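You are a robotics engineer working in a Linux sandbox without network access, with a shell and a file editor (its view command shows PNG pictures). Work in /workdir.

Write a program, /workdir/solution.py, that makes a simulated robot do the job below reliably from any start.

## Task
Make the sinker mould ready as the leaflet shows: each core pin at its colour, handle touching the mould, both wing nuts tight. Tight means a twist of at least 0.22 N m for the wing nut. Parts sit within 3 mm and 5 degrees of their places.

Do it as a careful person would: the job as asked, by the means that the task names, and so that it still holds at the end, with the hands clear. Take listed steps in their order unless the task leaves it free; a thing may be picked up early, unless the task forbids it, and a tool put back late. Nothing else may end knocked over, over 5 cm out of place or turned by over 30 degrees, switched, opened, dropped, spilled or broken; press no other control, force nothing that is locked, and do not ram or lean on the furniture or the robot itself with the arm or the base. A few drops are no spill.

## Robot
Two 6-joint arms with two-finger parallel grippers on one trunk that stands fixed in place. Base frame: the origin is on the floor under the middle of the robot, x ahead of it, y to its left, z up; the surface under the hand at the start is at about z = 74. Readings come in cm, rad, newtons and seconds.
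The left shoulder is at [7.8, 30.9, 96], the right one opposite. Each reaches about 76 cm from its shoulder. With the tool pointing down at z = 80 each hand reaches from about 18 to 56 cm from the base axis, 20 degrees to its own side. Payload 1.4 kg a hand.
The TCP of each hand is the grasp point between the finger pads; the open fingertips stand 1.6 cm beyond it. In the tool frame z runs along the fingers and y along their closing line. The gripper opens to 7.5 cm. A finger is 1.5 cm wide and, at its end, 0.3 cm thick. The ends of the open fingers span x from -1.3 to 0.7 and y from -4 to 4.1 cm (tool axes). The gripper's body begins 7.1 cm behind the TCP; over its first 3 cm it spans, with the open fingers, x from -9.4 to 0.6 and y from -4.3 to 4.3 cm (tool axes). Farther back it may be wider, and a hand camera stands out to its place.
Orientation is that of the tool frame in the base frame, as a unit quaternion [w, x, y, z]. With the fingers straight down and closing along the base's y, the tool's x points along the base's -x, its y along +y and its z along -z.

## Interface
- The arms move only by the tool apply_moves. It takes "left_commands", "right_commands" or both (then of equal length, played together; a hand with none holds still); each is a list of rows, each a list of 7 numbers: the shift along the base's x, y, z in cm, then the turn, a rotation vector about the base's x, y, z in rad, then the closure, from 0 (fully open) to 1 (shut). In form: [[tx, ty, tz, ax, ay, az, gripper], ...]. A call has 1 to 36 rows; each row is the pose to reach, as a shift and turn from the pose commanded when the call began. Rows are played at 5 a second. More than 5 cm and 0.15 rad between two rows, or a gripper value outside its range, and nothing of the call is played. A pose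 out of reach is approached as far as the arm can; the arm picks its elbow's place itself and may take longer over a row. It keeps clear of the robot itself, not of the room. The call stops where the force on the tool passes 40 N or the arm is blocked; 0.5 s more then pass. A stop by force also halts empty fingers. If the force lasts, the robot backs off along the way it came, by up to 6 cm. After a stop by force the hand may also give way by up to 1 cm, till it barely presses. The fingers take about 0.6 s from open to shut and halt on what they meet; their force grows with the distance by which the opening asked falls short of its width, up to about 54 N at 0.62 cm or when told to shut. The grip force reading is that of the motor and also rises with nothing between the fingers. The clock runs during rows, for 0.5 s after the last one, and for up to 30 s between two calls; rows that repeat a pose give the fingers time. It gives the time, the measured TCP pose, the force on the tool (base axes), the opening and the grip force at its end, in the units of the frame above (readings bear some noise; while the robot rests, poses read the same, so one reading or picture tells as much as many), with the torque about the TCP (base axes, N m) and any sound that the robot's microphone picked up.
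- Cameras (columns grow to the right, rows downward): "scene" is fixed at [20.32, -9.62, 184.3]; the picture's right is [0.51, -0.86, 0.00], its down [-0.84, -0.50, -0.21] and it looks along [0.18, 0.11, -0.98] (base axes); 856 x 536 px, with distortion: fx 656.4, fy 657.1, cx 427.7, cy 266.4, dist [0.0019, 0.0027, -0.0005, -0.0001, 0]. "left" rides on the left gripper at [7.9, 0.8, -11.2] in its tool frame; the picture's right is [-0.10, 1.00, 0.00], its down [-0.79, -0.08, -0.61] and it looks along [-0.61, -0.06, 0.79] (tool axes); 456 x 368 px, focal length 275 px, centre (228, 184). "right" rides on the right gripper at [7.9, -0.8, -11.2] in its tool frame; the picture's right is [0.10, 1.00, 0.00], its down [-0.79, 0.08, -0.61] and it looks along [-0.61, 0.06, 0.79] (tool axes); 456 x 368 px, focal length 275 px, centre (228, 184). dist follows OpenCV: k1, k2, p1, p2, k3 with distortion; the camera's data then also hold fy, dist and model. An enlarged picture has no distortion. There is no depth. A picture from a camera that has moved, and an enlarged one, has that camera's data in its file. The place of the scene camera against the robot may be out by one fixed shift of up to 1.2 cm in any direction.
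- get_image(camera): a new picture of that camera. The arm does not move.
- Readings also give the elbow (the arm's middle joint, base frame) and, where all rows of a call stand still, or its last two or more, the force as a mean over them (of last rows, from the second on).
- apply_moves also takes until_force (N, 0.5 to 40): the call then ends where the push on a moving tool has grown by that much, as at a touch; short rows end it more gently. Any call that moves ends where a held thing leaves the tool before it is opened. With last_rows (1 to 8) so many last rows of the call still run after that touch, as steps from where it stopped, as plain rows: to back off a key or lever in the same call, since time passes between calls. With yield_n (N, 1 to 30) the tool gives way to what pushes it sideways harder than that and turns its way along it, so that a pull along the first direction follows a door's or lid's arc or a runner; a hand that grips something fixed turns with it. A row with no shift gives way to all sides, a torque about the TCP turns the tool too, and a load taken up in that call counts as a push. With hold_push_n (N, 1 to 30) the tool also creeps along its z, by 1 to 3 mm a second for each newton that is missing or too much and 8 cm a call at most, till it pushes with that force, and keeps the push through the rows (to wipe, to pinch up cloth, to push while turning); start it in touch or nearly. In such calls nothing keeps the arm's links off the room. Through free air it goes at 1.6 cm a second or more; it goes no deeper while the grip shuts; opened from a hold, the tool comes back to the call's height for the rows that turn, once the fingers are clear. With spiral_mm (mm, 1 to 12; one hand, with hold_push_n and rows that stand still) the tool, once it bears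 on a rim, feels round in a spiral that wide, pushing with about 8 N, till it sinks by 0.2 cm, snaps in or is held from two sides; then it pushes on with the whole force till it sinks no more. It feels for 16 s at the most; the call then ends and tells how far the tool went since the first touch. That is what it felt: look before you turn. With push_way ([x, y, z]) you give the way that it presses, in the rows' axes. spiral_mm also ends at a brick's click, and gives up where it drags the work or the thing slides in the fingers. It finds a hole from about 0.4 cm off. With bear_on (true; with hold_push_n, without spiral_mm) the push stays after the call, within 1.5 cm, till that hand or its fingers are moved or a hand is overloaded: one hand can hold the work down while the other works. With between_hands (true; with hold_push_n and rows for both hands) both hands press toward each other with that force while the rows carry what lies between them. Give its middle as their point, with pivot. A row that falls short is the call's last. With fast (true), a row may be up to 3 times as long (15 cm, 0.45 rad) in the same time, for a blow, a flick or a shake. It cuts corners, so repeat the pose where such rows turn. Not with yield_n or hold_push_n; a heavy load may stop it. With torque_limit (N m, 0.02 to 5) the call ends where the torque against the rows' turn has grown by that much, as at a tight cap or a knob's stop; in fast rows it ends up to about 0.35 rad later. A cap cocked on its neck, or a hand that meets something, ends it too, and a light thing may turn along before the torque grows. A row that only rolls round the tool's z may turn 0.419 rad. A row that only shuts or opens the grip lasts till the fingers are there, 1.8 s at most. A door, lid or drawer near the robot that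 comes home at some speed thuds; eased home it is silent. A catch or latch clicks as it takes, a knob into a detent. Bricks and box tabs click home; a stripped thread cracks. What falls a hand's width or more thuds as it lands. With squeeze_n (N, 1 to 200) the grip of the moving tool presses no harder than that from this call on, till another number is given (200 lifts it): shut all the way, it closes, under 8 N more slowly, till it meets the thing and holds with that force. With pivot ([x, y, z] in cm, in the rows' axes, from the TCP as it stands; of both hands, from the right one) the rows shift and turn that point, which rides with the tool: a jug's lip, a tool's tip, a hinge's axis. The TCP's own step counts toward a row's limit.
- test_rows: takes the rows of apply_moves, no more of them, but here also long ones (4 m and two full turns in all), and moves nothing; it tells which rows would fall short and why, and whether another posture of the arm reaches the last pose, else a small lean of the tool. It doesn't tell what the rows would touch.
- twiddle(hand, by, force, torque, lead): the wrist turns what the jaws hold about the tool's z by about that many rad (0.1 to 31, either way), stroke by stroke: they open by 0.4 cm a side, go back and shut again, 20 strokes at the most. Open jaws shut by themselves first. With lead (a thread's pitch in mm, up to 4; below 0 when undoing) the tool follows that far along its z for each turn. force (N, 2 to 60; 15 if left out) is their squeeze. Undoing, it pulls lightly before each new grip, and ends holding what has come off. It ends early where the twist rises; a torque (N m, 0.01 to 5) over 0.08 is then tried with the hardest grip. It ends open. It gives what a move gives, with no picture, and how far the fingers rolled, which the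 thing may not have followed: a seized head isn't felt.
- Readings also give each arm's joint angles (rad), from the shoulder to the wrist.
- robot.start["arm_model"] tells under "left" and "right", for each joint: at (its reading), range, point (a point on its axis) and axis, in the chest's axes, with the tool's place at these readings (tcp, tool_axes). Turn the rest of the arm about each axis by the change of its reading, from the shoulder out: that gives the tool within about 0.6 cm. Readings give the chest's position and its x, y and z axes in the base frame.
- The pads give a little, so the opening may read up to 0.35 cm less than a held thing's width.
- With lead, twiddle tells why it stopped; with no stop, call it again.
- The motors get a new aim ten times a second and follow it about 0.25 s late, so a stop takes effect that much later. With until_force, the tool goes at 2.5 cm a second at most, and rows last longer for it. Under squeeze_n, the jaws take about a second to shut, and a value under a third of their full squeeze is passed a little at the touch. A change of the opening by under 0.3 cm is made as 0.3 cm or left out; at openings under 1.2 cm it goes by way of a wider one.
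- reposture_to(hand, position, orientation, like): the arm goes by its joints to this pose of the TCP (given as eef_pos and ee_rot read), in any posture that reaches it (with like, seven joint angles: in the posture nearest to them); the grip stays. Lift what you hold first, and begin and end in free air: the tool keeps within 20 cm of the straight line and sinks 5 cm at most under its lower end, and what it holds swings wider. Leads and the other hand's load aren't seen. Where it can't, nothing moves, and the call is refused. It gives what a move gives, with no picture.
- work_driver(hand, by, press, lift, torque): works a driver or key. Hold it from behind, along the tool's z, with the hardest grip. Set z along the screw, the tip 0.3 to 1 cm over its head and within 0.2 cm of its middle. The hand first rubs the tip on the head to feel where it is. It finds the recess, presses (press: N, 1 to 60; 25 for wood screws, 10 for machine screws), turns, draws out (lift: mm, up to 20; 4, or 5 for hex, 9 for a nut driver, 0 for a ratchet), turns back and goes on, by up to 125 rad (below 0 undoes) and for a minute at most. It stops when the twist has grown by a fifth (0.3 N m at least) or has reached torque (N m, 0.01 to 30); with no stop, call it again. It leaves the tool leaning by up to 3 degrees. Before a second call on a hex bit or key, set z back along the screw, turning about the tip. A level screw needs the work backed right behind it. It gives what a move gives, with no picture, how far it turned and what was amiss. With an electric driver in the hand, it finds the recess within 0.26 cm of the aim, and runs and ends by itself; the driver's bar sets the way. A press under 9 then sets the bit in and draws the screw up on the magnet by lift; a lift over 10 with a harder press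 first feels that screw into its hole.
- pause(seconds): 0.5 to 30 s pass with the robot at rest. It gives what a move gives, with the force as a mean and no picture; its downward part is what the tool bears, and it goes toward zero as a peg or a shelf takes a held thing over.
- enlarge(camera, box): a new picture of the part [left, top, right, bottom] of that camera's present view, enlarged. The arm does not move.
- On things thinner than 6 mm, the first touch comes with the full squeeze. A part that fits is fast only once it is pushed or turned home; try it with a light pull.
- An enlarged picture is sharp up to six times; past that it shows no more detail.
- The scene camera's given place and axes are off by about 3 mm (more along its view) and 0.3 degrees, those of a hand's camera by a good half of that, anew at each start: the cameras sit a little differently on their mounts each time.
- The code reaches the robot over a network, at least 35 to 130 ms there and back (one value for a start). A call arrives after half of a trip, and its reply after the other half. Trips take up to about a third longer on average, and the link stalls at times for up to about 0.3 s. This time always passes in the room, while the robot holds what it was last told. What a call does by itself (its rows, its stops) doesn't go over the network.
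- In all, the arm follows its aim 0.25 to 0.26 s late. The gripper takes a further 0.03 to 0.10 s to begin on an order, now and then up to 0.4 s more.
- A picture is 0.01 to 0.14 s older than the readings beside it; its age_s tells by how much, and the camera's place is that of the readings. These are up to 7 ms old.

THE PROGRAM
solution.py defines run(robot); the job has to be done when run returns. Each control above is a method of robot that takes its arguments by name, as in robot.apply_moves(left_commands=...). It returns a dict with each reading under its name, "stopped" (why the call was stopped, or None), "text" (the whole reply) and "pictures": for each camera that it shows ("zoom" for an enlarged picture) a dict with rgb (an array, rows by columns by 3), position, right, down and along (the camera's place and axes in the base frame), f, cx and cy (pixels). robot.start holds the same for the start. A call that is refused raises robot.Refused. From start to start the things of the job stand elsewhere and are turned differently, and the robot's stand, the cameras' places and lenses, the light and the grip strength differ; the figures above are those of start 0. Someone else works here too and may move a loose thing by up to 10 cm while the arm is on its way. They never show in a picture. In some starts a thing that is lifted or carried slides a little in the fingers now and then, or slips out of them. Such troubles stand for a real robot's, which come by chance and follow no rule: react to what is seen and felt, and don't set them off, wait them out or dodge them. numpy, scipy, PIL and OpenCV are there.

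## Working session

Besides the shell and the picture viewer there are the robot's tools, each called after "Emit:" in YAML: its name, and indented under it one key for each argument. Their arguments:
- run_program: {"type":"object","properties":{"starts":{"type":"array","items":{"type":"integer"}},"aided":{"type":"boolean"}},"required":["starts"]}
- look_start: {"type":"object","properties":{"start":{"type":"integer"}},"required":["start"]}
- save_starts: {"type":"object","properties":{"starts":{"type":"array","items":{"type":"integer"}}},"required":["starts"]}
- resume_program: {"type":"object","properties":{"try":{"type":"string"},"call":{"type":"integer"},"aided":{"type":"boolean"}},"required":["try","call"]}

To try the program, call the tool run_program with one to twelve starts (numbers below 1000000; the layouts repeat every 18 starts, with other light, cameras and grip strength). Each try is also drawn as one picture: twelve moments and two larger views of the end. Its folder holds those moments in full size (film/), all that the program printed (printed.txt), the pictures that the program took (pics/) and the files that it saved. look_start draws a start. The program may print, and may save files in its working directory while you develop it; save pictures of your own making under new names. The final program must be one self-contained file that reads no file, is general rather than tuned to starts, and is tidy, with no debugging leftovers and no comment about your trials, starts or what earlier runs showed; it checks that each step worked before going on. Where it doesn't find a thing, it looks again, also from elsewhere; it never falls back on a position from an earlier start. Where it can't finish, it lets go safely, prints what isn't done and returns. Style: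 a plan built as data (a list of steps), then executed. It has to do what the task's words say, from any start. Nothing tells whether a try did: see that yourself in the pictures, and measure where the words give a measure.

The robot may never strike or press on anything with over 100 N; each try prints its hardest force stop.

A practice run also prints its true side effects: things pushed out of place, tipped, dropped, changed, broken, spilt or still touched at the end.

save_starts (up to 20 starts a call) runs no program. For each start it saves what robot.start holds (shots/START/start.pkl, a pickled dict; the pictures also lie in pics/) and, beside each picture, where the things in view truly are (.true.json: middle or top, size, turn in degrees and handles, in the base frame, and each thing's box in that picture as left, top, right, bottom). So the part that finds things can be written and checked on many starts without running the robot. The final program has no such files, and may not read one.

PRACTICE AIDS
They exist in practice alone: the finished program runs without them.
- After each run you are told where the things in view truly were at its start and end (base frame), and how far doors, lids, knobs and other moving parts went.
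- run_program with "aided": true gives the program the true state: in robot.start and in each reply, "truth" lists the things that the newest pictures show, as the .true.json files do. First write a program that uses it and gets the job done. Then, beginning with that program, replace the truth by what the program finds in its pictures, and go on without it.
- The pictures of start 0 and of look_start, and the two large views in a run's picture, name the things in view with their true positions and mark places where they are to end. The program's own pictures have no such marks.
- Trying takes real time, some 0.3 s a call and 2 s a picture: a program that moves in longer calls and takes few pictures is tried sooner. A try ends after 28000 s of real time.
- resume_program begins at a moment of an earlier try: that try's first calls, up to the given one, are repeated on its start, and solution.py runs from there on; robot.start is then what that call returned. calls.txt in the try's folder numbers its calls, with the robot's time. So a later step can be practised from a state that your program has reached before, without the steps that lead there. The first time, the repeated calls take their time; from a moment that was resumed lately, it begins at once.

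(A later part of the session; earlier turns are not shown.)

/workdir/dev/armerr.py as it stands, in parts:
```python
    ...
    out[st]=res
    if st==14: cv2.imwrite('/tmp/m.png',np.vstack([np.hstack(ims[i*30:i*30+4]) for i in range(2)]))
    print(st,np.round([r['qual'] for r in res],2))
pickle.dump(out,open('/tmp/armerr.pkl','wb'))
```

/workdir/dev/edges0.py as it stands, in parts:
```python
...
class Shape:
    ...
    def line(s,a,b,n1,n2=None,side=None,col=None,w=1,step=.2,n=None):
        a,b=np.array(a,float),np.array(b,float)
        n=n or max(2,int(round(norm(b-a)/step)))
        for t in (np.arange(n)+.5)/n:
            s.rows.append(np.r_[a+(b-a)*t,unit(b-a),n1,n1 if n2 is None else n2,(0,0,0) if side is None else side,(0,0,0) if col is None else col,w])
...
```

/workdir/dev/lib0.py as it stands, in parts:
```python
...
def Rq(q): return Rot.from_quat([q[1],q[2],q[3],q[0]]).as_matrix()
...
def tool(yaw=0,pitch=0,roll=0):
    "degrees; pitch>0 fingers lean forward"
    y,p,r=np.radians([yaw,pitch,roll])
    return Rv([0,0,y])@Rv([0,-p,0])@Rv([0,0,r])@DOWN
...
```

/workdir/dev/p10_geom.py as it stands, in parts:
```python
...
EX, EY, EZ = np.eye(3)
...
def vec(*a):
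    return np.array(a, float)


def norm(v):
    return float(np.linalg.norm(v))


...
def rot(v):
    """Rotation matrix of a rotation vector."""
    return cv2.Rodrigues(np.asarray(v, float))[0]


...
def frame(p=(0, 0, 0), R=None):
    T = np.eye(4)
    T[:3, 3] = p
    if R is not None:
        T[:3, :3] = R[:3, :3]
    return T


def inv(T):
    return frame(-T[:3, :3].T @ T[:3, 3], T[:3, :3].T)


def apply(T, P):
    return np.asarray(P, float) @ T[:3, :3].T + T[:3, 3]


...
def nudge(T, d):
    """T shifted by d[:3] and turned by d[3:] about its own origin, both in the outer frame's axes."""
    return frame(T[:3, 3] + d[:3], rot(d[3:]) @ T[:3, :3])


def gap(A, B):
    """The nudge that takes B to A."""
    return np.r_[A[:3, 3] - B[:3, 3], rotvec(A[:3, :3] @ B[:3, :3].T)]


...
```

View /tmp/m.png

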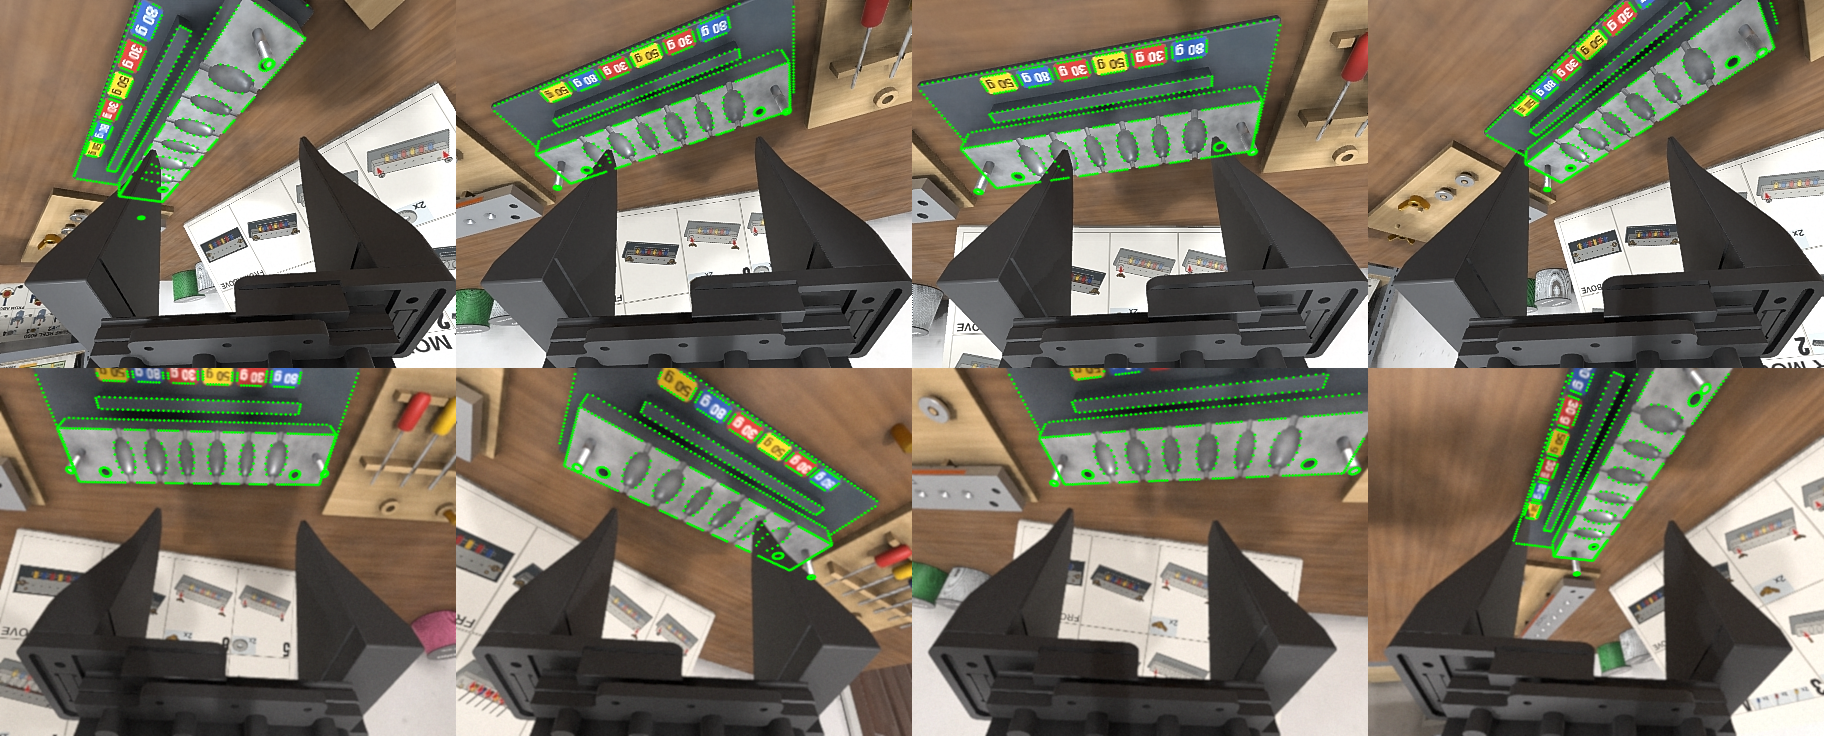

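```bash
cd /workdir; cat > dev/p20_arm.py <<'E'
# ---------------------------------------------------------------- arm kinematics

DOWN = np.diag([-1.0, 1.0, -1.0])
SIDE = {'left': 1, 'right': -1}
UPPER, FORE, WRIST, TOOL = 26.4, vec(24.5, 0, 6), 7.4, vec(4.4, 0, 16.63)


def shoulder(hand):
    return vec(6, 30 * SIDE[hand], 96)


def forward(hand, q):
    """Tool frame and the six joint axes (point, direction) for joint angles q."""
    p, R, axes = shoulder(hand), np.eye(3), []
    links = ((vec(0, 0, 0), EZ), (vec(2, 0, 0), EY), (UPPER * EZ, EY), (FORE, EY), (-WRIST * EZ, EX), (vec(0, 0, 0), -EZ))
    for angle, (link, axis) in zip(q, links):
        p = p + R @ link
        axes.append((p, R @ axis))
        R = R @ rot(axis * angle)
    R = R @ DOWN
    return frame(p + R @ TOOL, R), axes


def inverse(hand, T):
    """Joint angles for a tool frame, and the stretch of the arm in cm (51.6 when straight)."""
    W = T[:3, 3] - T[:3, :3] @ TOOL - shoulder(hand)
    swing = math.atan2(W[1], W[0])
    Q = rot(-EZ * swing) @ T[:3, :3]
    pitch, side = math.atan2(Q[0, 2], -Q[2, 2]), math.asin(np.clip(Q[1, 2], -1, 1))
    r, h = math.hypot(W[0], W[1]) - 2 - WRIST * math.sin(pitch), W[2] + WRIST * math.cos(pitch)
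    span, fore = math.hypot(r, h), norm(FORE)
    up = math.atan2(h, r) + math.acos(np.clip((UPPER ** 2 + span ** 2 - fore ** 2) / (2 * UPPER * span), -1, 1))
    rise = math.atan2(h - UPPER * math.sin(up), r - UPPER * math.cos(up)) - math.atan2(FORE[2], FORE[0])
    Q = (rot(-EY * pitch) @ rot(EX * side) @ DOWN).T @ Q
    q2 = math.pi / 2 - up
    return vec(swing, q2, -rise - q2, rise - pitch, side, math.atan2(Q[1, 0], Q[0, 0])), span


def jacobian(hand, q):
    T, axes = forward(hand, q)
    return np.array([np.r_[np.cross(a, T[:3, 3] - p), a] for p, a in axes]).T
E
cat > dev/armfit.py <<'E'
import sys,pickle; sys.path.insert(0,'/workdir/dev')
from p10_geom import *
exec(open('/workdir/dev/p20_arm.py').read())
from scipy.optimize import least_squares
np.set_printoptions(precision=2,suppress=True,linewidth=170)
D=pickle.load(open('/tmp/armerr.pkl','rb'))
def grav(h,q):
    T,ax=forward(h,q)
    ms=[((ax[1][0]+ax[2][0])/2,1.2,1),((ax[2][0]+ax[3][0])/2,1.0,2),(ax[3][0]*.5+ax[4][0]*.5,.45,3),(ax[4][0],.35,4),(apply(T,(-4.4,0,-10)),.75,5)]
    return np.array([sum(np.cross(c-p,[0,0,-9.81*m])@a for c,m,k in ms if k>=j)/100 for j,(p,a) in enumerate(ax)])
for st,res in D.items():
    for r in res:
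        r['qq'],_=inverse(r['h'],r['tool']); assert np.allclose(forward(r['h'],r['qq'])[0],r['tool'],atol=1e-6)
        r['qc'],_=inverse(r['h'],frame(*r['cmd'])); r['g']=grav(r['h'],r['qq'])
    for mode in ('off','sag','sag+lag','sag+sign'):
        def f(x,det=False):
            W=nudge(res[0]['W'],vec(x[0],x[1],0,0,0,x[2]));o=[];dq=[]
            for r in res:
                y=x[3:27] if r['h']=='left' else x[27:]
                q=r['qq']+y[:6]
                if 'sag' in mode:q=q+y[12:18]*r['g']
                if 'lag' in mode:q=q+y[18:24]*(r['qc']-r['qq'])
                if 'sign' in mode:q=q+y[18:24]*np.tanh((r['qc']-r['qq'])/.003)
                Tt=W@inv(r['T'])@inv(nudge(inv(r['tool'])@r['C'],y[6:12]))
                d=gap(Tt,forward(r['h'],q)[0]);o.append(d*[1,1,1,20,20,20]);dq.append(inverse(r['h'],Tt)[0]-q)
            if det:return np.array(o),np.array(dq)
            pri=np.r_[1,1,.02,np.tile([.05]*6+[.2]*3+[.004]*3+[.02]*6+[1]*6,2)]
            return np.r_[np.ravel(o)/.05,x/pri]
        s=least_squares(f,np.zeros(51),loss='soft_l1',max_nfev=12);o,dq=f(s.x,True);x=s.x
        print(st,mode,'rms mm',10*o[:30].std(0),10*o[30:].std(0),'W',x[:3])
        if mode!='off':
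          for y in(x[3:27],x[27:]):print('   off',np.degrees(y[:6]),'cam',y[6:9],np.degrees(y[9:12]),'sag',np.degrees(y[12:18]),'lag',y[18:]*(57.3 if 'sign' in mode else 1))
    print(' cmd-read std deg',np.degrees([r['qc']-r['qq'] for r in res]).std(0),np.degrees([r['qc']-r['qq'] for r in res]).mean(0), 'g',np.mean([r['g'] for r in res],0),np.std([r['g'] for r in res],0))
E
time python3 dev/armfit.py
```

```text
14 off rms mm [1.17 1.52 0.69 0.57 0.52 0.93] [1.04 1.32 0.91 0.82 0.64 0.68] W [ 0. -0.  0.]
14 sag rms mm [1.06 1.19 0.71 1.45 0.95 1.14] [1.08 1.35 0.91 0.77 0.64 0.69] W [ 0. -0. -0.]
   off [-1.03  0.04  0.05 -1.52  2.43 -0.98] cam [ 0. -0.  0.] [ 0.05 -0.66 -0.27] sag [-0.    0.    0.14 -0.37 -0.2  -0.  ] lag [-0. -0. -0.  0.  0. -0.]
   off [ 0.04 -0.14  0.03 -0.48  0.11  0.94] cam [ 0.  0. -0.] [ 0.01 -0.07  0.66] sag [-0.   -0.01  0.12  0.22  0.09  0.  ] lag [0. 0. 0. 0. 0. 0.]
14 sag+lag rms mm [1.05 1.18 0.66 1.47 0.94 1.14] [1.07 1.34 0.91 0.76 0.64 0.68] W [ 0. -0. -0.]
   off [-1.02  0.03  0.05 -1.51  2.42 -0.98] cam [ 0. -0.  0.] [ 0.04 -0.68 -0.27] sag [-0.    0.01  0.13 -0.36 -0.2  -0.  ] lag [-0. -0.  0. -0. -0. -0.]
   off [ 0.04 -0.15  0.02 -0.48  0.11  0.94] cam [ 0.  0. -0.] [ 0.   -0.07  0.66] sag [ 0.   -0.01  0.12  0.22  0.09 -0.  ] lag [-0. -0.  0. -0. -0. -0.]
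14 sag+sign rms mm [1.21 0.78 0.47 1.56 0.71 0.54] [0.68 0.86 0.91 0.67 0.54 0.41] W [ 0.  0. -0.]
   off [-0.66  0.02 -0.05 -0.46  1.1  -0.76] cam [ 0. -0.  0.] [-0.56 -0.67 -0.31] sag [-0.    0.08 -0.15 -0.04 -0.07 -0.  ] lag [-0.14 -0.06  0.05 -0.12 -0.13 -0.33]
   off [ 0.01 -0.07  0.01 -0.23  0.08  0.95] cam [ 0.  0. -0.] [-0.06 -0.15  0.81] sag [ 0.   -0.    0.09  0.01  0.03  0.  ] lag [-0.15  0.01  0.02 -0.09 -0.22 -0.19]
 cmd-read std deg [0.36 1.66 1.26 1.55 1.15 1.97] [-0.02 -0.15 -0.47  0.28 -0.14  0.1 ] g [ 0.   11.17  5.35  0.33 -0.    0.  ] [0.   0.79 0.14 0.15 0.09 0.  ]
3 off rms mm [0.8  0.99 0.64 0.55 0.55 0.69] [1.47 1.22 1.09 0.6  1.02 0.8 ] W [ 0.01 -0.   -0.01]
3 sag rms mm [1.9  0.87 0.67 1.31 0.76 0.89] [2.44 1.17 1.17 1.16 1.48 0.79] W [ 0.  0. -0.]
   off [-0.34  0.   -0.03 -0.58  0.92 -1.89] cam [ 0. -0.  0.] [ 0.15 -0.56 -0.87] sag [-0.    0.04 -0.03  0.01 -0.08  0.  ] lag [-0. -0. -0. -0.  0.  0.]
   off [-0.95 -0.14 -0.01 -0.16  1.19  2.18] cam [ 0.  0. -0.] [-0.89  0.05  1.33] sag [ 0.   -0.01  0.14  0.4   0.    0.  ] lag [0. 0. 0. 0. 0. 0.]
3 sag+lag rms mm [1.9  0.87 0.66 1.31 0.76 0.89] [2.44 1.17 1.17 1.17 1.47 0.79] W [ 0.  0. -0.]
   off [-0.34  0.   -0.03 -0.58  0.92 -1.89] cam [ 0. -0.  0.] [ 0.15 -0.56 -0.87] sag [-0.    0.04 -0.03  0.01 -0.08  0.  ] lag [-0. -0.  0. -0. -0.  0.]
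   off [-0.95 -0.14 -0.01 -0.15  1.19  2.17] cam [ 0.  0. -0.] [-0.89  0.05  1.33] sag [-0.   -0.01  0.14  0.4   0.    0.  ] lag [-0. -0.  0. -0.  0. -0.]
3 sag+sign rms mm [1.82 0.58 0.48 1.18 0.89 0.68] [3.65 3.72 1.1  1.38 1.53 2.4 ] W [ 0.  0. -0.]
   off [-0.29 -0.06 -0.03 -0.4   0.77 -1.59] cam [ 0. -0.  0.] [ 0.19 -0.56 -0.71] sag [ 0.    0.06 -0.06  0.01 -0.07  0.  ] lag [-0.17 -0.07 -0.04 -0.17 -0.18 -0.03]
   off [-1.25 -0.25  0.01  0.05  1.04  1.74] cam [ 0.  0. -0.] [-0.81  0.11  1.26] sag [-0.   -0.    0.13  0.28  0.01 -0.  ] lag [-0.88 -0.03 -0.01 -0.39 -0.25 -0.26]
 cmd-read std deg [0.33 1.57 1.25 1.66 1.18 1.92] [ 0.07 -0.13 -0.27  0.22  0.04 -0.05] g [ 0.   10.55  5.23  0.24 -0.03 -0.  ] [0.   1.05 0.17 0.2  0.08 0.  ]
4 off rms mm [2.09 2.14 2.69 1.65 2.8  0.98] [1.34 1.73 0.98 0.84 1.04 0.96] W [-0.01  0.    0.01]
4 sag rms mm [2.48 2.09 2.65 1.36 1.4  0.96] [1.81 1.81 1.35 1.03 1.31 1.01] W [-0.   -0.    0.01]
   off [ 0.41 -0.01  0.09  0.24  0.19  0.24] cam [-0.  0. -0.] [-0.18  0.02  0.14] sag [ 0.   -0.04  0.49  0.07 -0.02 -0.  ] lag [ 0. -0.  0. -0.  0.  0.]
   off [-0.43  0.03 -0.01 -0.01  0.11  0.19] cam [-0. -0.  0.] [-0.12  0.06  0.21] sag [ 0.    0.11 -0.06  0.01 -0.    0.  ] lag [0. 0. 0. 0. 0. 0.]
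4 sag+lag rms mm [2.48 2.09 2.65 1.36 1.4  0.96] [1.81 1.81 1.35 1.03 1.31 1.01] W [-0.   -0.    0.01]
   off [ 0.41 -0.01  0.09  0.24  0.19  0.24] cam [-0.  0. -0.] [-0.18  0.02  0.14] sag [-0.   -0.04  0.49  0.07 -0.02 -0.  ] lag [-0. -0. -0.  0. -0.  0.]
   off [-0.43  0.03 -0.01 -0.01  0.11  0.19] cam [-0. -0.  0.] [-0.12  0.06  0.21] sag [ 0.    0.11 -0.06  0.01 -0.    0.  ] lag [-0. -0.  0. -0.  0. -0.]
4 sag+sign rms mm [2.39 2.12 2.71 1.37 1.41 0.98] [1.72 1.51 1.15 0.93 1.2  0.95] W [-0.   -0.    0.01]
   off [ 0.4  -0.01  0.09  0.23  0.18  0.24] cam [-0.  0. -0.] [-0.18  0.02  0.14] sag [-0.   -0.04  0.48  0.07 -0.02 -0.  ] lag [-0.07 -0.03  0.01 -0.   -0.03  0.01]
   off [-0.42  0.03 -0.01 -0.01  0.11  0.18] cam [-0. -0.  0.] [-0.11  0.06  0.21] sag [ 0.    0.11 -0.07  0.01  0.    0.  ] lag [-0.14 -0.06  0.05 -0.04 -0.04 -0.05]
 cmd-read std deg [0.26 1.69 1.4  1.92 1.19 1.9 ] [ 0.04 -0.22 -0.16  0.22  0.01 -0.09] g [ 0.   10.61  5.24  0.25 -0.03 -0.  ] [0.   1.03 0.17 0.19 0.08 0.  ]
real	0m49.588s
user	0m57.909s
sys	0m0.137s
```

```bash
cd /workdir; python3 - <<'E'
s=open('dev/armfit.py').read()
s=s.replace("s=least_squares(f,np.zeros(51),loss='soft_l1',max_nfev=12);o,dq=f(s.x,True);x=s.x","""x=np.zeros(51);J=np.array([(f(x+1e-5*e)-f(x))/1e-5 for e in np.eye(51)]).T
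        for it in range(8):
            r_=f(x);w=np.ones(len(r_));w[:360]=np.repeat(1/(1+(r_[:360].reshape(-1,6)**2).mean(1)/4),6);x=x-np.linalg.solve(J.T@(J*w[:,None]),J.T@(w*r_))
        o,dq=f(x,True);o=o[w[:360:6]>0]""").replace("10*o[:30].std(0),10*o[30:].std(0)","15*np.median(abs(o[:30]),0),15*np.median(abs(o[30:]),0)").replace("('off','sag','sag+lag','sag+sign')","('off','sag','sag+sign')")
s+="""
    if st==14:
        for r,d in list(zip(res,dq))[:14]: print(np.degrees(r['qc']-r['qq']),np.degrees(d),gap(frame(*r['cmd']),r['tool'])[:3])
"""
open('dev/armfit.py','w').write(s)
E
time python3 dev/armfit.py
```

```text
14 off rms mm [1.33 1.11 0.67 0.45 0.45 0.89] [1.   1.43 0.85 0.68 0.59 0.61] W [ 0.07 -0.37 -0.01]
14 sag rms mm [1.28 1.06 0.72 0.38 0.4  0.87] [1.01 1.37 0.82 0.81 0.62 0.63] W [-0.04 -0.36 -0.01]
   off [-1.39 -1.32  1.8  -1.86  2.26 -1.22] cam [-0.27 -0.03  0.33] [-0.24  0.17 -0.  ] sag [ 0.    0.07 -0.13  0.36  0.09  0.  ] lag [0. 0. 0. 0. 0. 0.]
   off [-0.36 -1.05  3.65 -0.93  0.11  1.52] cam [ 0.11 -0.14 -0.16] [-0.02 -0.2   0.08] sag [ 0.    0.06 -0.45  0.56  0.55  0.  ] lag [0. 0. 0. 0. 0. 0.]
14 sag+sign rms mm [0.33 0.37 0.37 0.27 0.29 0.4 ] [0.43 0.4  0.77 0.67 0.6  0.46] W [ 0.24 -0.46 -0.01]
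   off [-1.18 -0.33 -1.08 -1.71  2.11 -0.77] cam [-0.33 -0.05  0.09] [-0.18  0.1  -0.  ] sag [ 0.    0.06  0.21  0.21 -0.07  0.  ] lag [-0.17 -0.06 -0.   -0.1  -0.15 -0.2 ]
   off [-0.64 -0.39  1.9  -0.85  0.16  1.52] cam [ 0.08 -0.16 -0.39] [-0.04 -0.25  0.08] sag [ 0.    0.06 -0.24  0.31 -0.25  0.  ] lag [-0.18 -0.06 -0.03 -0.08 -0.17 -0.16]
 cmd-read std deg [0.36 1.66 1.26 1.55 1.15 1.97] [-0.02 -0.15 -0.47  0.28 -0.14  0.1 ] g [ 0.   11.17  5.35  0.33 -0.    0.  ] [0.   0.79 0.14 0.15 0.09 0.  ]
[-0.44  1.44  0.54 -1.48  0.01  1.84] [-0.03  0.03 -0.07  0.01 -0.01  0.  ] [-0.02 -0.26 -1.27]
[-0.35  2.35 -2.59  2.78  1.01 -2.37] [ 0.01 -0.12  0.15 -0.22  0.02  0.13] [-0.32  0.1  -0.72]
[ 0.18  1.12 -1.27 -1.38 -1.32 -1.5 ] [ 0.   -0.21  0.34 -0.14  0.13 -0.17] [ 0.59 -0.89 -0.34]
[-0.27 -1.64  0.39 -0.72 -0.83  1.35] [-0.02  0.1  -0.12  0.01  0.01  0.05] [-0.04 -0.47  1.17]
[ 0.45  1.56 -1.72 -0.64 -0.62  1.58] [ 0.02  0.06 -0.05 -0.02 -0.06  0.07] [ 0.82 -0.28 -0.45]
[ 0.55 -2.34  1.38  0.58  0.6  -2.15] [-0.05 -0.12  0.13 -0.01  0.1  -0.03] [-0.04  0.67  1.19]
[-0.45  2.27 -3.08  0.4  -1.43  2.04] [ 0.04  0.   -0.05  0.14  0.    0.13] [ 0.   -0.92 -0.5 ]
[ 0.32 -1.49  0.48  1.74 -1.06  1.6 ] [-0.05  0.1  -0.32  0.18  0.02  0.01] [-0.6   0.53  0.94]
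[-0.23  1.87 -1.67  0.03  1.78 -2.45] [ 0.01 -0.1   0.17 -0.1   0.01  0.02] [ 0.54 -0.28 -0.75]
[ 0.24 -1.99  1.41 -2.77 -1.16  2.72] [ 0.02 -0.03  0.04  0.04  0.05 -0.05] [ 0.62 -0.41  1.1 ]
[ 0.03 -1.48  1.25  1.03  1.02 -2.34] [ 0.02  0.02 -0.04 -0.04  0.    0.01] [-0.49  0.64  0.37]
[ 0.29  1.41 -1.6   1.42 -0.4   2.09] [-0.   -0.07  0.16 -0.06 -0.07 -0.07] [ 0.15  0.23 -0.4 ]
[ 0.51 -0.92 -0.25  0.89 -0.88 -2.15] [-0.07 -0.24  0.3  -0.12  0.06 -0.1 ] [-0.    0.04  0.86]
[-0.34 -1.35 -0.25 -0.12  2.18 -2.6 ] [-0.02  0.04 -0.09  0.05 -0.16  0.08] [ 0.58 -0.1   1.31]
3 off rms mm [0.88 0.88 0.43 0.52 0.58 0.68] [0.64 1.14 1.04 0.6  1.04 0.71] W [ 0.12 -0.18 -0.02]
3 sag rms mm [0.93 0.76 0.51 0.45 0.51 0.69] [0.62 1.03 0.99 0.44 1.08 0.82] W [ 0.06 -0.13 -0.02]
   off [-0.56 -1.09  1.21 -1.25  1.71 -3.26] cam [-0.12 -0.07  0.15] [ 0.09  0.07 -0.02] sag [ 0.    0.06 -0.05  0.39  0.26  0.  ] lag [0. 0. 0. 0. 0. 0.]
   off [-1.38 -0.83  2.84 -0.76  1.44  4.89] cam [ 0.12  0.1  -0.09] [-0.09 -0.35  0.02] sag [ 0.    0.03 -0.26  0.93  1.24  0.  ] lag [0. 0. 0. 0. 0. 0.]
3 sag+sign rms mm [0.54 0.44 0.42 0.29 0.47 0.3 ] [0.83 0.34 0.82 0.6  0.56 0.85] W [ 0.25 -0.12 -0.02]
   off [-0.38 -0.76 -0.4  -1.26  1.62 -3.11] cam [-0.18 -0.09  0.  ] [ 0.08  0.03 -0.01] sag [0.   0.07 0.19 0.18 0.15 0.  ] lag [-0.14 -0.07 -0.02 -0.09 -0.12 -0.15]
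   off [-1.46 -0.77 -1.17 -0.49  1.44  4.71] cam [ 0.16  0.09 -0.15] [-0.11 -0.29  0.04] sag [0.   0.07 0.38 0.53 0.53 0.  ] lag [-0.17 -0.09  0.01 -0.15 -0.14 -0.14]
 cmd-read std deg [0.33 1.57 1.25 1.66 1.18 1.92] [ 0.07 -0.13 -0.27  0.22  0.04 -0.05] g [ 0.   10.55  5.23  0.24 -0.03 -0.  ] [0.   1.05 0.17 0.2  0.08 0.  ]
4 off rms mm [0.73 0.79 0.8  0.52 0.78 0.96] [0.91 0.78 1.14 0.72 1.02 1.12] W [-0.98  0.87  0.02]
4 sag rms mm [0.83 0.72 0.79 0.5  0.56 0.95] [0.77 0.85 0.93 0.59 1.03 1.07] W [-1.05  0.8   0.02]
   off [ 1.33 -0.14  1.83  3.21 -0.04  1.05] cam [-0.1   0.12  0.29] [ 0.09  0.03 -0.  ] sag [ 0.    0.03 -0.21  1.02  1.15  0.  ] lag [0. 0. 0. 0. 0. 0.]
   off [ 0.46 -0.61  4.08 -0.18  1.19  1.04] cam [-0.26  0.1   0.25] [-0.23 -0.17  0.01] sag [ 0.    0.05 -0.5   0.82  1.49  0.  ] lag [0. 0. 0. 0. 0. 0.]
4 sag+sign rms mm [0.6  0.7  0.6  0.45 0.47 0.46] [0.58 0.7  0.8  0.4  0.8  0.51] W [-0.92  0.75  0.02]
   off [ 1.35 -0.1  -0.25  3.24 -0.17  1.15] cam [-0.16  0.13  0.11] [ 0.05 -0.05 -0.03] sag [0.   0.07 0.12 0.63 0.68 0.  ] lag [-0.14 -0.1  -0.01 -0.12 -0.15 -0.23]
   off [ 0.34 -0.77  0.94 -0.06  1.23  0.84] cam [-0.23  0.09  0.24] [-0.17 -0.07  0.01] sag [0.   0.08 0.04 0.48 0.3  0.  ] lag [-0.11 -0.09 -0.01 -0.14 -0.18 -0.23]
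 cmd-read std deg [0.26 1.69 1.4  1.92 1.19 1.9 ] [ 0.04 -0.22 -0.16  0.22  0.01 -0.09] g [ 0.   10.61  5.24  0.25 -0.03 -0.  ] [0.   1.03 0.17 0.19 0.08 0.  ]
real	0m10.380s
user	0m11.974s
sys	0m0.060s
```

```bash
cd /workdir
cat > dev/lib1.py <<'E'
import sys,pickle,time; sys.path.insert(0,'/workdir/dev')
from p10_geom import *
from lib0 import Rq,tool
exec(open('/workdir/dev/p20_arm.py').read())
np.set_printoptions(precision=2,suppress=True,linewidth=170)
class A:
    def __init__(s,robot,h):
        s.r=robot;s.h=h;s.last=robot.start;s.cmd=s.T();s.g=0
    def T(s): return frame(s.last[s.h+'_eef_pos'],Rq(s.last[s.h+'_ee_rot']))
    def q(s):
        q0=inverse(s.h,s.T())[0];j=s.last[s.h+'_joint angles'];k=SIDE[s.h]
        qj=vec(-k*j[0],j[1],j[3]-np.pi/2,np.pi/2-j[4],k*(j[5]-np.pi/2),-k*j[6])
        J=jacobian(s.h,qj);w=np.r_[[1/.005**2]*3,[1/.0008**2]*3]
        return qj+np.linalg.solve(J.T@(J*w[:,None])+np.eye(6)/.0004**2,J.T@(w*gap(s.T(),forward(s.h,qj)[0])))
    def play(s,Ts,**k):
        rows=[[*map(float,gap(T,s.cmd)),s.g] for T in Ts]
        s.last=s.r.apply_moves(**{s.h+'_commands':rows},**k);s.cmd=Ts[-1];return s.last
    def playq(s,qs,**k): return s.play([forward(s.h,q)[0] for q in qs],**k)
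    def go(s,T):
        d=gap(T,s.cmd);n=int(max(norm(d[:3])/3,norm(d[3:])/.12))+1
        return s.play([nudge(s.cmd,d*(i+1)/n) for i in range(n)])
E
cat > solution.py <<'E'
import sys; sys.path.insert(0,'/workdir/dev')
from lib1 import *
def run(robot):
    a=A(robot,'left');T=frame((48,10,88),tool(0,15));a.go(T);q0=inverse('left',T)[0]
    print(a.q(),inverse('left',a.T())[0]);out={}
    L=[];sc=np.radians([.3,1,1,1,1,1])*[1,1,-1,1,1,1]
    for k in list(np.arange(0,4,.1))+list(np.arange(4,-4,-.1))+list(np.arange(-4,3,.1)):
        a.playq([q0+k*sc]);L.append(np.r_[k*sc,a.q()-q0])
    out['stair']=np.degrees(L)
    L=[]
    for i in range(6): a.playq([q0+k*sc]*5);L.append(a.q()-q0)
    print('creep',np.degrees(L))
    rng=np.random.default_rng(0);band=np.radians([.4,1.7,1.5,1.6,1.2,2.0])*[1,1,-1,1,1,1]
    for name,seq in dict(d1=np.linspace(2,.6,20)*(-1)**np.arange(20),d2=np.repeat(np.linspace(1.6,.6,16)*(-1)**np.arange(16),2),d3=np.repeat(np.linspace(1.5,.7,10)*(-1)**np.arange(10),3)).items():
        L=[]
        for i in range(8):
            q=q0+rng.normal(size=6)*.01
            a.playq([q+band*x for x in [.5,*seq,0]]);L.append(a.q()-q)
        print(name,np.degrees(L).mean(0),np.degrees(L).std(0))
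    pickle.dump(out,open('log.pkl','wb'))
E
cat > /tmp/pl.py <<'E'
import pickle,sys,numpy as np,cv2
def plot(series,W=560,H=400,title=''):
    im=np.full((H,W,3),255,np.uint8);al=np.vstack([np.c_[x,y] for x,y in series]);lo,hi=al.min(0),al.max(0);hi=hi+1e-9
    f=lambda x,y:(int(40+(x-lo[0])/(hi[0]-lo[0])*(W-50)),int(H-20-(y-lo[1])/(hi[1]-lo[1])*(H-40)))
    cols=[(255,0,0),(0,0,255),(0,150,0),(0,0,0),(200,0,200),(0,160,200)]
    cv2.line(im,f(lo[0],0),f(hi[0],0),(200,200,200));cv2.line(im,f(0,lo[1]),f(0,hi[1]),(200,200,200))
    for k,(x,y) in enumerate(series):
        for a,b in zip(x,y): cv2.circle(im,f(a,b),2,cols[k%6],-1)
    cv2.putText(im,f'{title} x {lo[0]:.2f}..{hi[0]:.2f} y {lo[1]:.2f}..{hi[1]:.2f}',(5,14),0,.5,(0,0,0));return im
E
```

```text
(no output)
```

Emit:
run_program:
  starts: [14]

```text
start 14: the program crashed; ended at 176 s after 198 calls; force stops 0; side effects: none; picture: runs/006_start14/film.png
truly, at the start (base frame, cm): sinker mould middle [48.4, -4.5, 77.1], turned -85.0 degrees; blue core pin middle [46.8, 25.4, 76.8], turned -89.0 degrees; red core pin middle [46.7, 29.0, 76.8], turned -89.0 degrees; yellow core pin middle [46.7, 32.6, 76.8], turned -89.0 degrees; red core pin middle [47.0, 14.6, 76.8], turned -89.0 degrees; blue core pin middle [46.9, 21.8, 76.8], turned -89.0 degrees; yellow core pin middle [47.0, 18.2, 76.8], turned -89.0 degrees; brass dowel middle [55.3, 27.7, 76.6], turned 91.0 degrees; brass dowel middle [37.2, 3.1, 75.4], turned 25.0 degrees; mould top middle [55.9, -36.2, 76.9], turned -89.0 degrees; thick washer middle [46.7, -26.3, 76.1], turned 91.0 degrees; thick washer middle [46.8, -31.3, 76.1], turned 91.0 degrees; wing nut middle [45.3, -35.9, 76.2], turned 48.0 degrees;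 wing nut middle [49.8, -50.7, 75.0], turned -167.0 degrees; pin board middle [48.2, 23.6, 75.5], turned -89.0 degrees; clamp board middle [51.4, -36.2, 75.2], turned -89.0 degrees
truly, at the end (base frame, cm): sinker mould middle [48.4, -4.5, 77.1], turned -85.0 degrees; blue core pin middle [46.8, 25.4, 76.8], turned -89.0 degrees; yellow core pin middle [46.7, 32.6, 76.8], turned -89.0 degrees; red core pin middle [47.0, 14.6, 76.8], turned -89.0 degrees; blue core pin middle [46.9, 21.8, 76.8], turned -89.0 degrees; yellow core pin middle [47.0, 18.2, 76.8], turned -89.0 degrees; brass dowel middle [55.3, 27.7, 76.6], turned 91.0 degrees; brass dowel middle [37.2, 3.1, 75.4], turned 25.0 degrees; mould top middle [55.9, -36.2, 76.9], turned -89.0 degrees; thick washer middle [46.7, -26.3, 76.1], turned 91.0 degrees; thick washer middle [46.8, -31.3, 76.1], turned 91.0 degrees; wing nut middle [45.3, -35.9, 76.2], turned 48.0 degrees; wing nut middle [49.8, -50.7, 75.0], turned -167.0 degrees; pin board middle [48.2, 23.6, 75.5], turned -89.0 degrees; leaflet middle [77.6, -8.8, 87.3], turned -99.0 degrees; clamp board middle [51.4, -36.2, 75.2], turned -89.0 degrees
[-0.43  0.96 -1.08  0.1   0.08 -0.44] [-0.44  0.71 -0.35 -0.62  0.09 -0.41]
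creep [[ -0.67  11.99 -38.89  37.42   3.58   0.82]
 [ -0.64  11.99 -38.91  37.42   3.52   0.8 ]
 [ -0.62  12.   -38.89  37.38   3.52   0.8 ]
 [ -0.6   12.   -38.98  37.42   3.55   0.81]
 [ -0.57  12.01 -38.97  37.41   3.57   0.81]
 [ -0.55  12.02 -38.98  37.41   3.58   0.82]]
Traceback (most recent call last):
  File "solution.py", line 18, in run
    a.playq([q+band*x for x in [.5,*seq,0]]);L.append(a.q()-q)
    ~~~~~~~^^^^^^^^^^^^^^^^^^^^^^^^^^^^^^^^^
  File "/workdir/dev/lib1.py", line 18, in playq
    def playq(s,qs,**k): return s.play([forward(s.h,q)[0] for q in qs],**k)
                                ~~~~~~^^^^^^^^^^^^^^^^^^^^^^^^^^^^^^^^^^^^^
  File "/workdir/dev/lib1.py", line 17, in play
    s.last=s.r.apply_moves(**{s.h+'_commands':rows},**k);s.cmd=Ts[-1];return s.last
           ~~~~~~~~~~~~~~~^^^^^^^^^^^^^^^^^^^^^^^^^^^^^^
Refused: row 3 steps farther than a row can; nothing moved
```

```bash
cd /workdir; cp /tmp/pl.py dev/pl.py; python3 - <<'E'
import sys,glob; sys.path.insert(0,'dev')
from pl import *
S=pickle.load(open(sorted(glob.glob('runs/*/log.pkl'))[-1],'rb'))['stair']
ims=[plot([(S[:,j],S[:,6+j])],title=f'J{j+1}') for j in range(6)]
cv2.imwrite('/tmp/m.png',np.vstack([np.hstack(ims[:3]),np.hstack(ims[3:])]))
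E
```

```text
Traceback (most recent call last):
  File "<stdin>", line 3, in <module>
TypeError: list indices must be integers or slices, not str
```

View /tmp/m.png

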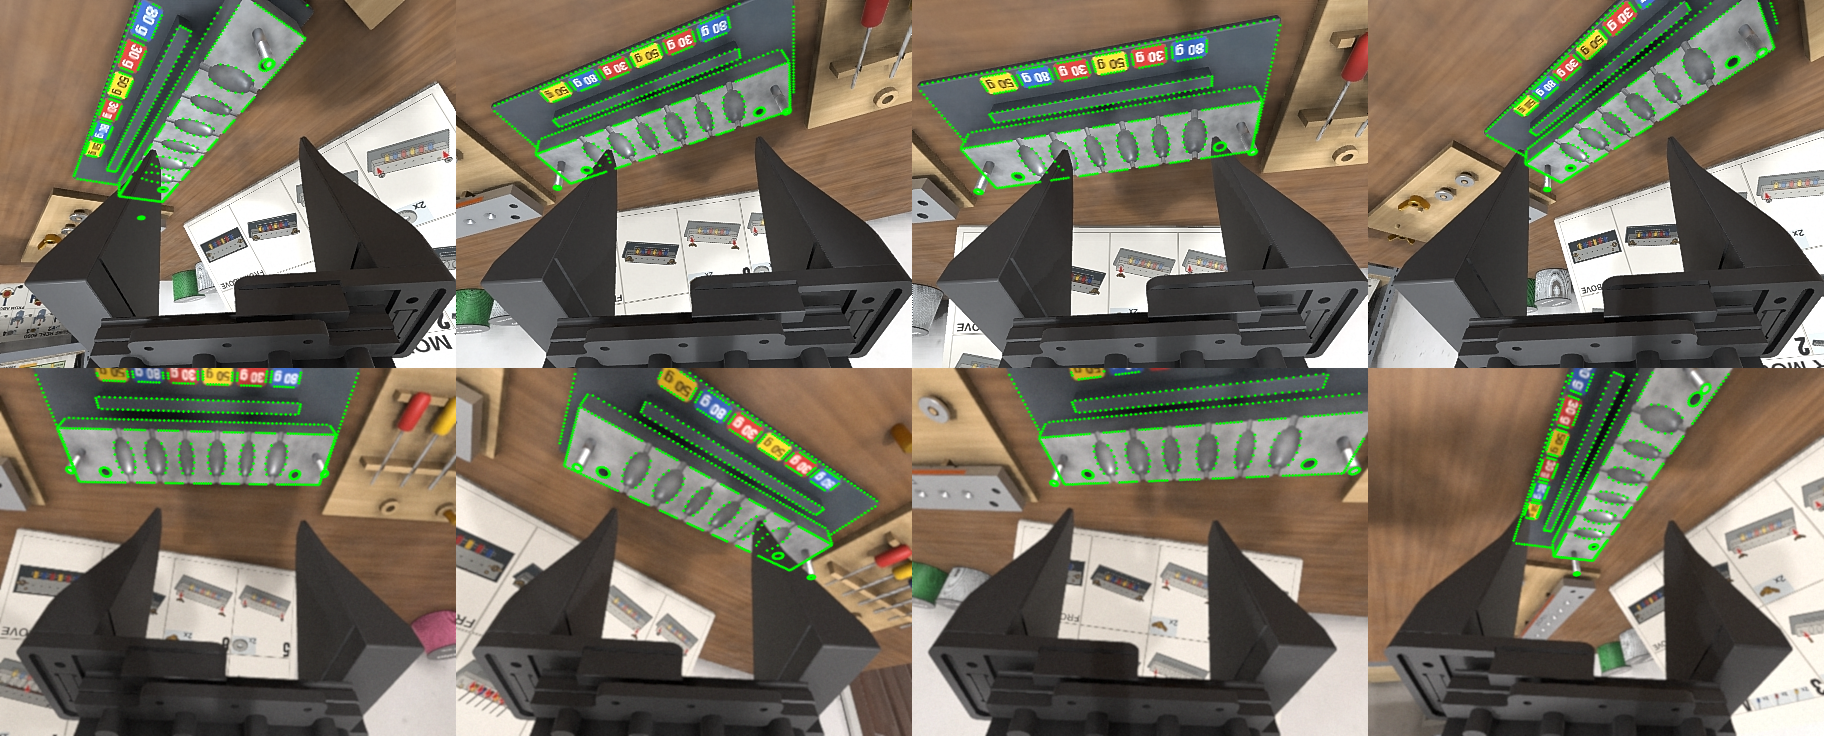

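```bash
cd /workdir; sed -i 's|np.pi/2-j\[4\]|j[4]-np.pi/2|' dev/lib1.py; sed -i 's|a.playq(\[q+band\*x for x in \[.5,\*seq,0\]\])|a.playq([q+band*x for x in [.5,*seq,0]],fast=True)|; s|out\[.stair.\]=np.degrees(L)|out["stair"]=np.degrees(L);pickle.dump(out,open("log.pkl","wb"))|' solution.py
```

```text
(no output)
```

Emit:
run_program:
  starts: [14]
  aided: true

```text
start 14: the program ran to its end; ended at 332 s after 221 calls; force stops 0; side effects: none; picture: runs/007_start14/film.png
truly, at the start (base frame, cm): sinker mould middle [48.4, -4.5, 77.1], turned -85.0 degrees; blue core pin middle [46.8, 25.4, 76.8], turned -89.0 degrees; red core pin middle [46.7, 29.0, 76.8], turned -89.0 degrees; yellow core pin middle [46.7, 32.6, 76.8], turned -89.0 degrees; red core pin middle [47.0, 14.6, 76.8], turned -89.0 degrees; blue core pin middle [46.9, 21.8, 76.8], turned -89.0 degrees; yellow core pin middle [47.0, 18.2, 76.8], turned -89.0 degrees; brass dowel middle [55.3, 27.7, 76.6], turned 91.0 degrees; brass dowel middle [37.2, 3.1, 75.4], turned 25.0 degrees; mould top middle [55.9, -36.2, 76.9], turned -89.0 degrees; thick washer middle [46.7, -26.3, 76.1], turned 91.0 degrees; thick washer middle [46.8, -31.3, 76.1], turned 91.0 degrees; wing nut middle [45.3, -35.9, 76.2], turned 48.0 degrees; wing nut middle [49.8, -50.7, 75.0], turned -167.0 degrees; pin board middle [48.2, 23.6, 75.5], turned -89.0 degrees; clamp board middle [51.4, -36.2, 75.2], turned -89.0 degrees
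truly, at the end (base frame, cm): sinker mould middle [48.4, -4.5, 77.1], turned -85.0 degrees; blue core pin middle [46.8, 25.4, 76.8], turned -89.0 degrees; red core pin middle [46.7, 29.0, 76.8], turned -89.0 degrees; yellow core pin middle [46.7, 32.6, 76.8], turned -89.0 degrees; red core pin middle [47.0, 14.6, 76.8], turned -89.0 degrees; blue core pin middle [46.9, 21.8, 76.8], turned -89.0 degrees; yellow core pin middle [47.0, 18.2, 76.8], turned -89.0 degrees; brass dowel middle [55.3, 27.7, 76.6], turned 91.0 degrees; brass dowel middle [37.2, 3.1, 75.4], turned 25.0 degrees; mould top middle [55.9, -36.2, 76.9], turned -89.0 degrees; thick washer middle [46.7, -26.3, 76.1], turned 91.0 degrees; thick washer middle [46.8, -31.3, 76.1], turned 91.0 degrees; wing nut middle [45.3, -35.9, 76.2], turned 48.0 degrees; wing nut middle [49.8, -50.7, 75.0], turned -167.0 degrees; pin board middle [48.2, 23.6, 75.5], turned -89.0 degrees; leaflet middle [77.6, -8.8, 87.3], turned -99.0 degrees
[-0.44  0.71 -0.35 -0.62  0.09 -0.41] [-0.44  0.71 -0.35 -0.62  0.09 -0.41]
creep [[ 0.41  1.16 -1.5   2.15  1.92  2.03]
 [ 0.43  1.17 -1.52  2.14  1.92  2.04]
 [ 0.42  1.17 -1.54  2.11  1.92  2.04]
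 [ 0.45  1.18 -1.55  2.11  1.89  2.01]
 [ 0.48  1.19 -1.58  2.11  1.91  2.02]
 [ 0.49  1.21 -1.58  2.1   1.91  2.02]]
d1 [-0.05  0.45  0.29  0.1   0.03 -0.09] [0.14 0.26 0.16 0.14 0.04 0.09]
d2 [-0.06  0.13  0.36  0.05 -0.04 -0.19] [0.07 0.18 0.24 0.16 0.07 0.12]
d3 [-0.06  0.1   0.57 -0.29 -0.01 -0.47] [0.06 0.16 0.27 0.28 0.07 0.11]
```

```bash
cd /workdir; python3 - <<'E'
import sys,glob; sys.path.insert(0,'dev')
from pl import *
S=pickle.load(open(sorted(glob.glob('runs/*/log.pkl'))[-1],'rb'))['stair']
ims=[plot([(S[:,j],S[:,6+j])],title=f'J{j+1}') for j in range(6)]
cv2.imwrite('/tmp/m.png',np.vstack([np.hstack(ims[:3]),np.hstack(ims[3:])]))
E
```

```text
(no output)
```

View /tmp/m.png

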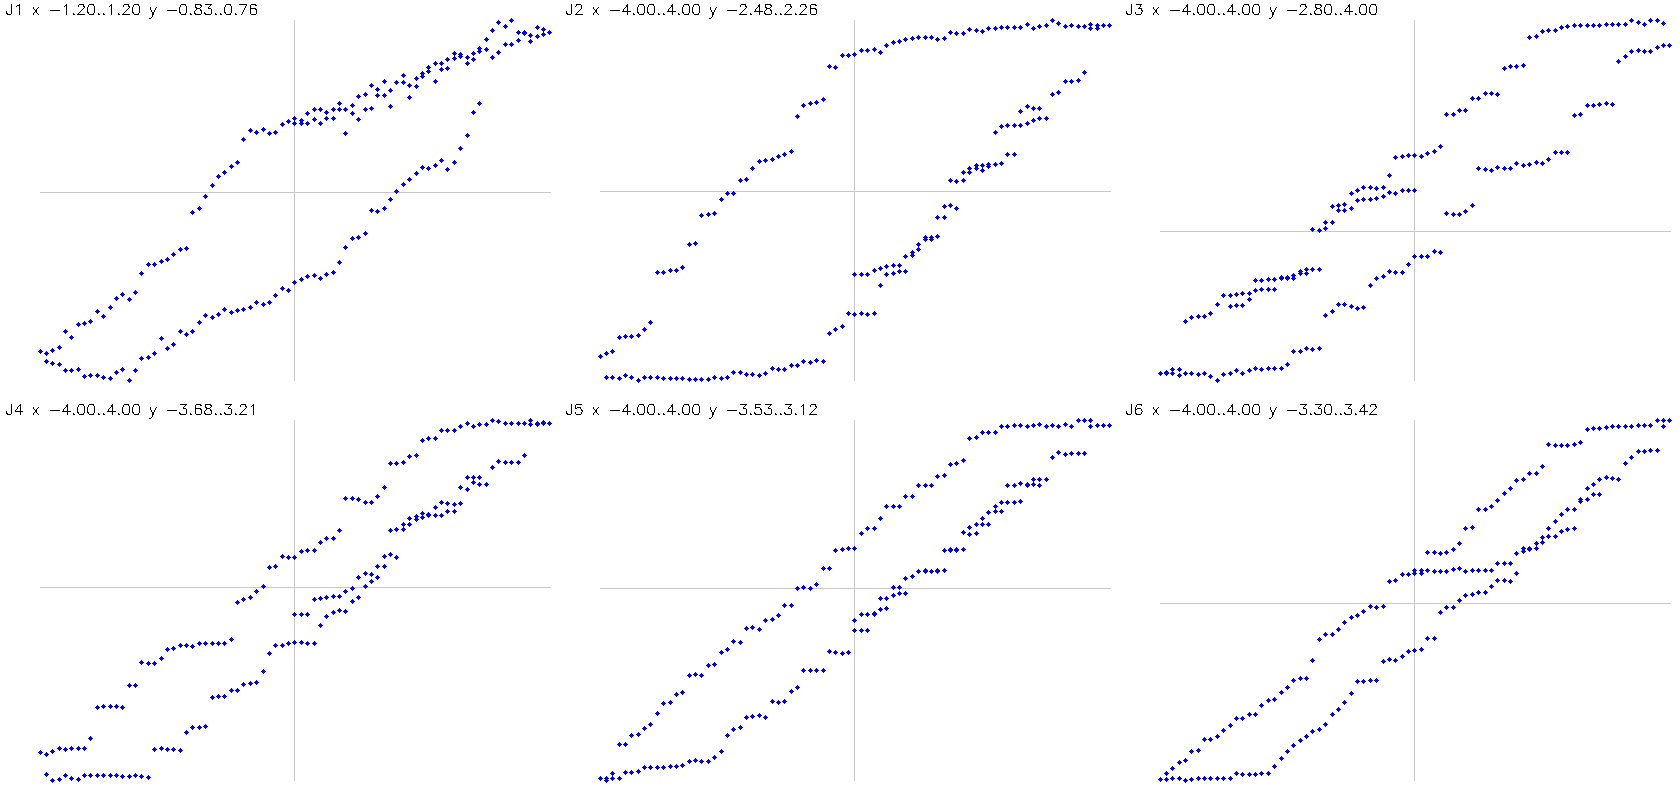

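```bash
cd /workdir; cat > solution.py <<'E'
import sys; sys.path.insert(0,'/workdir/dev')
from lib1 import *
def run(robot):
    a=A(robot,'left');T=frame((48,10,88),tool(0,15));a.go(T);q0=inverse('left',T)[0]
    rng=np.random.default_rng(0);amp=np.radians([1.2,3.5,3,2.4,2.2,2.2]);out={}
    for n in (1,2):
        L=[]
        for i in range(130):
            q=a.q();sg=np.where(abs(q-q0)>.01,np.sign(q0-q),rng.choice([-1,1],6))
            u=sg*amp*rng.uniform(.2,1,6)*(1 if n==1 else .75)*(rng.random(6)<.7)
            a.playq([q]+[q+u]*n+[q],fast=True);L.append(np.r_[u,a.q()-q])
        out[n]=np.degrees(L)
    pickle.dump(out,open('log.pkl','wb'))
E
```

```text
(no output)
```

Emit:
run_program:
  starts: [14]
  aided: true

```text
start 14: the program ran to its end; ended at 356 s after 261 calls; force stops 0; side effects: none; picture: runs/008_start14/film.png
truly, at the start (base frame, cm): sinker mould middle [48.4, -4.5, 77.1], turned -85.0 degrees; blue core pin middle [46.8, 25.4, 76.8], turned -89.0 degrees; red core pin middle [46.7, 29.0, 76.8], turned -89.0 degrees; yellow core pin middle [46.7, 32.6, 76.8], turned -89.0 degrees; red core pin middle [47.0, 14.6, 76.8], turned -89.0 degrees; blue core pin middle [46.9, 21.8, 76.8], turned -89.0 degrees; yellow core pin middle [47.0, 18.2, 76.8], turned -89.0 degrees; brass dowel middle [55.3, 27.7, 76.6], turned 91.0 degrees; brass dowel middle [37.2, 3.1, 75.4], turned 25.0 degrees; mould top middle [55.9, -36.2, 76.9], turned -89.0 degrees; thick washer middle [46.7, -26.3, 76.1], turned 91.0 degrees; thick washer middle [46.8, -31.3, 76.1], turned 91.0 degrees; wing nut middle [45.3, -35.9, 76.2], turned 48.0 degrees; wing nut middle [49.8, -50.7, 75.0], turned -167.0 degrees; pin board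 middle [48.2, 23.6, 75.5], turned -89.0 degrees; clamp board middle [51.4, -36.2, 75.2], turned -89.0 degrees
truly, at the end (base frame, cm): sinker mould middle [48.4, -4.5, 77.1], turned -85.0 degrees; blue core pin middle [46.8, 25.4, 76.8], turned -89.0 degrees; red core pin middle [46.7, 29.0, 76.8], turned -89.0 degrees; yellow core pin middle [46.7, 32.6, 76.8], turned -89.0 degrees; red core pin middle [47.0, 14.6, 76.8], turned -89.0 degrees; blue core pin middle [46.9, 21.8, 76.8], turned -89.0 degrees; yellow core pin middle [47.0, 18.2, 76.8], turned -89.0 degrees; brass dowel middle [55.3, 27.7, 76.6], turned 91.0 degrees; brass dowel middle [37.2, 3.1, 75.4], turned 25.0 degrees; mould top middle [55.9, -36.2, 76.9], turned -89.0 degrees; thick washer middle [46.7, -26.3, 76.1], turned 91.0 degrees; thick washer middle [46.8, -31.3, 76.1], turned 91.0 degrees; wing nut middle [45.3, -35.9, 76.2], turned 48.0 degrees; wing nut middle [49.8, -50.7, 75.0], turned -167.0 degrees; pin board middle [48.2, 23.6, 75.5], turned -89.0 degrees; leaflet middle [77.6, -8.8, 87.3], turned -99.0 degrees
```

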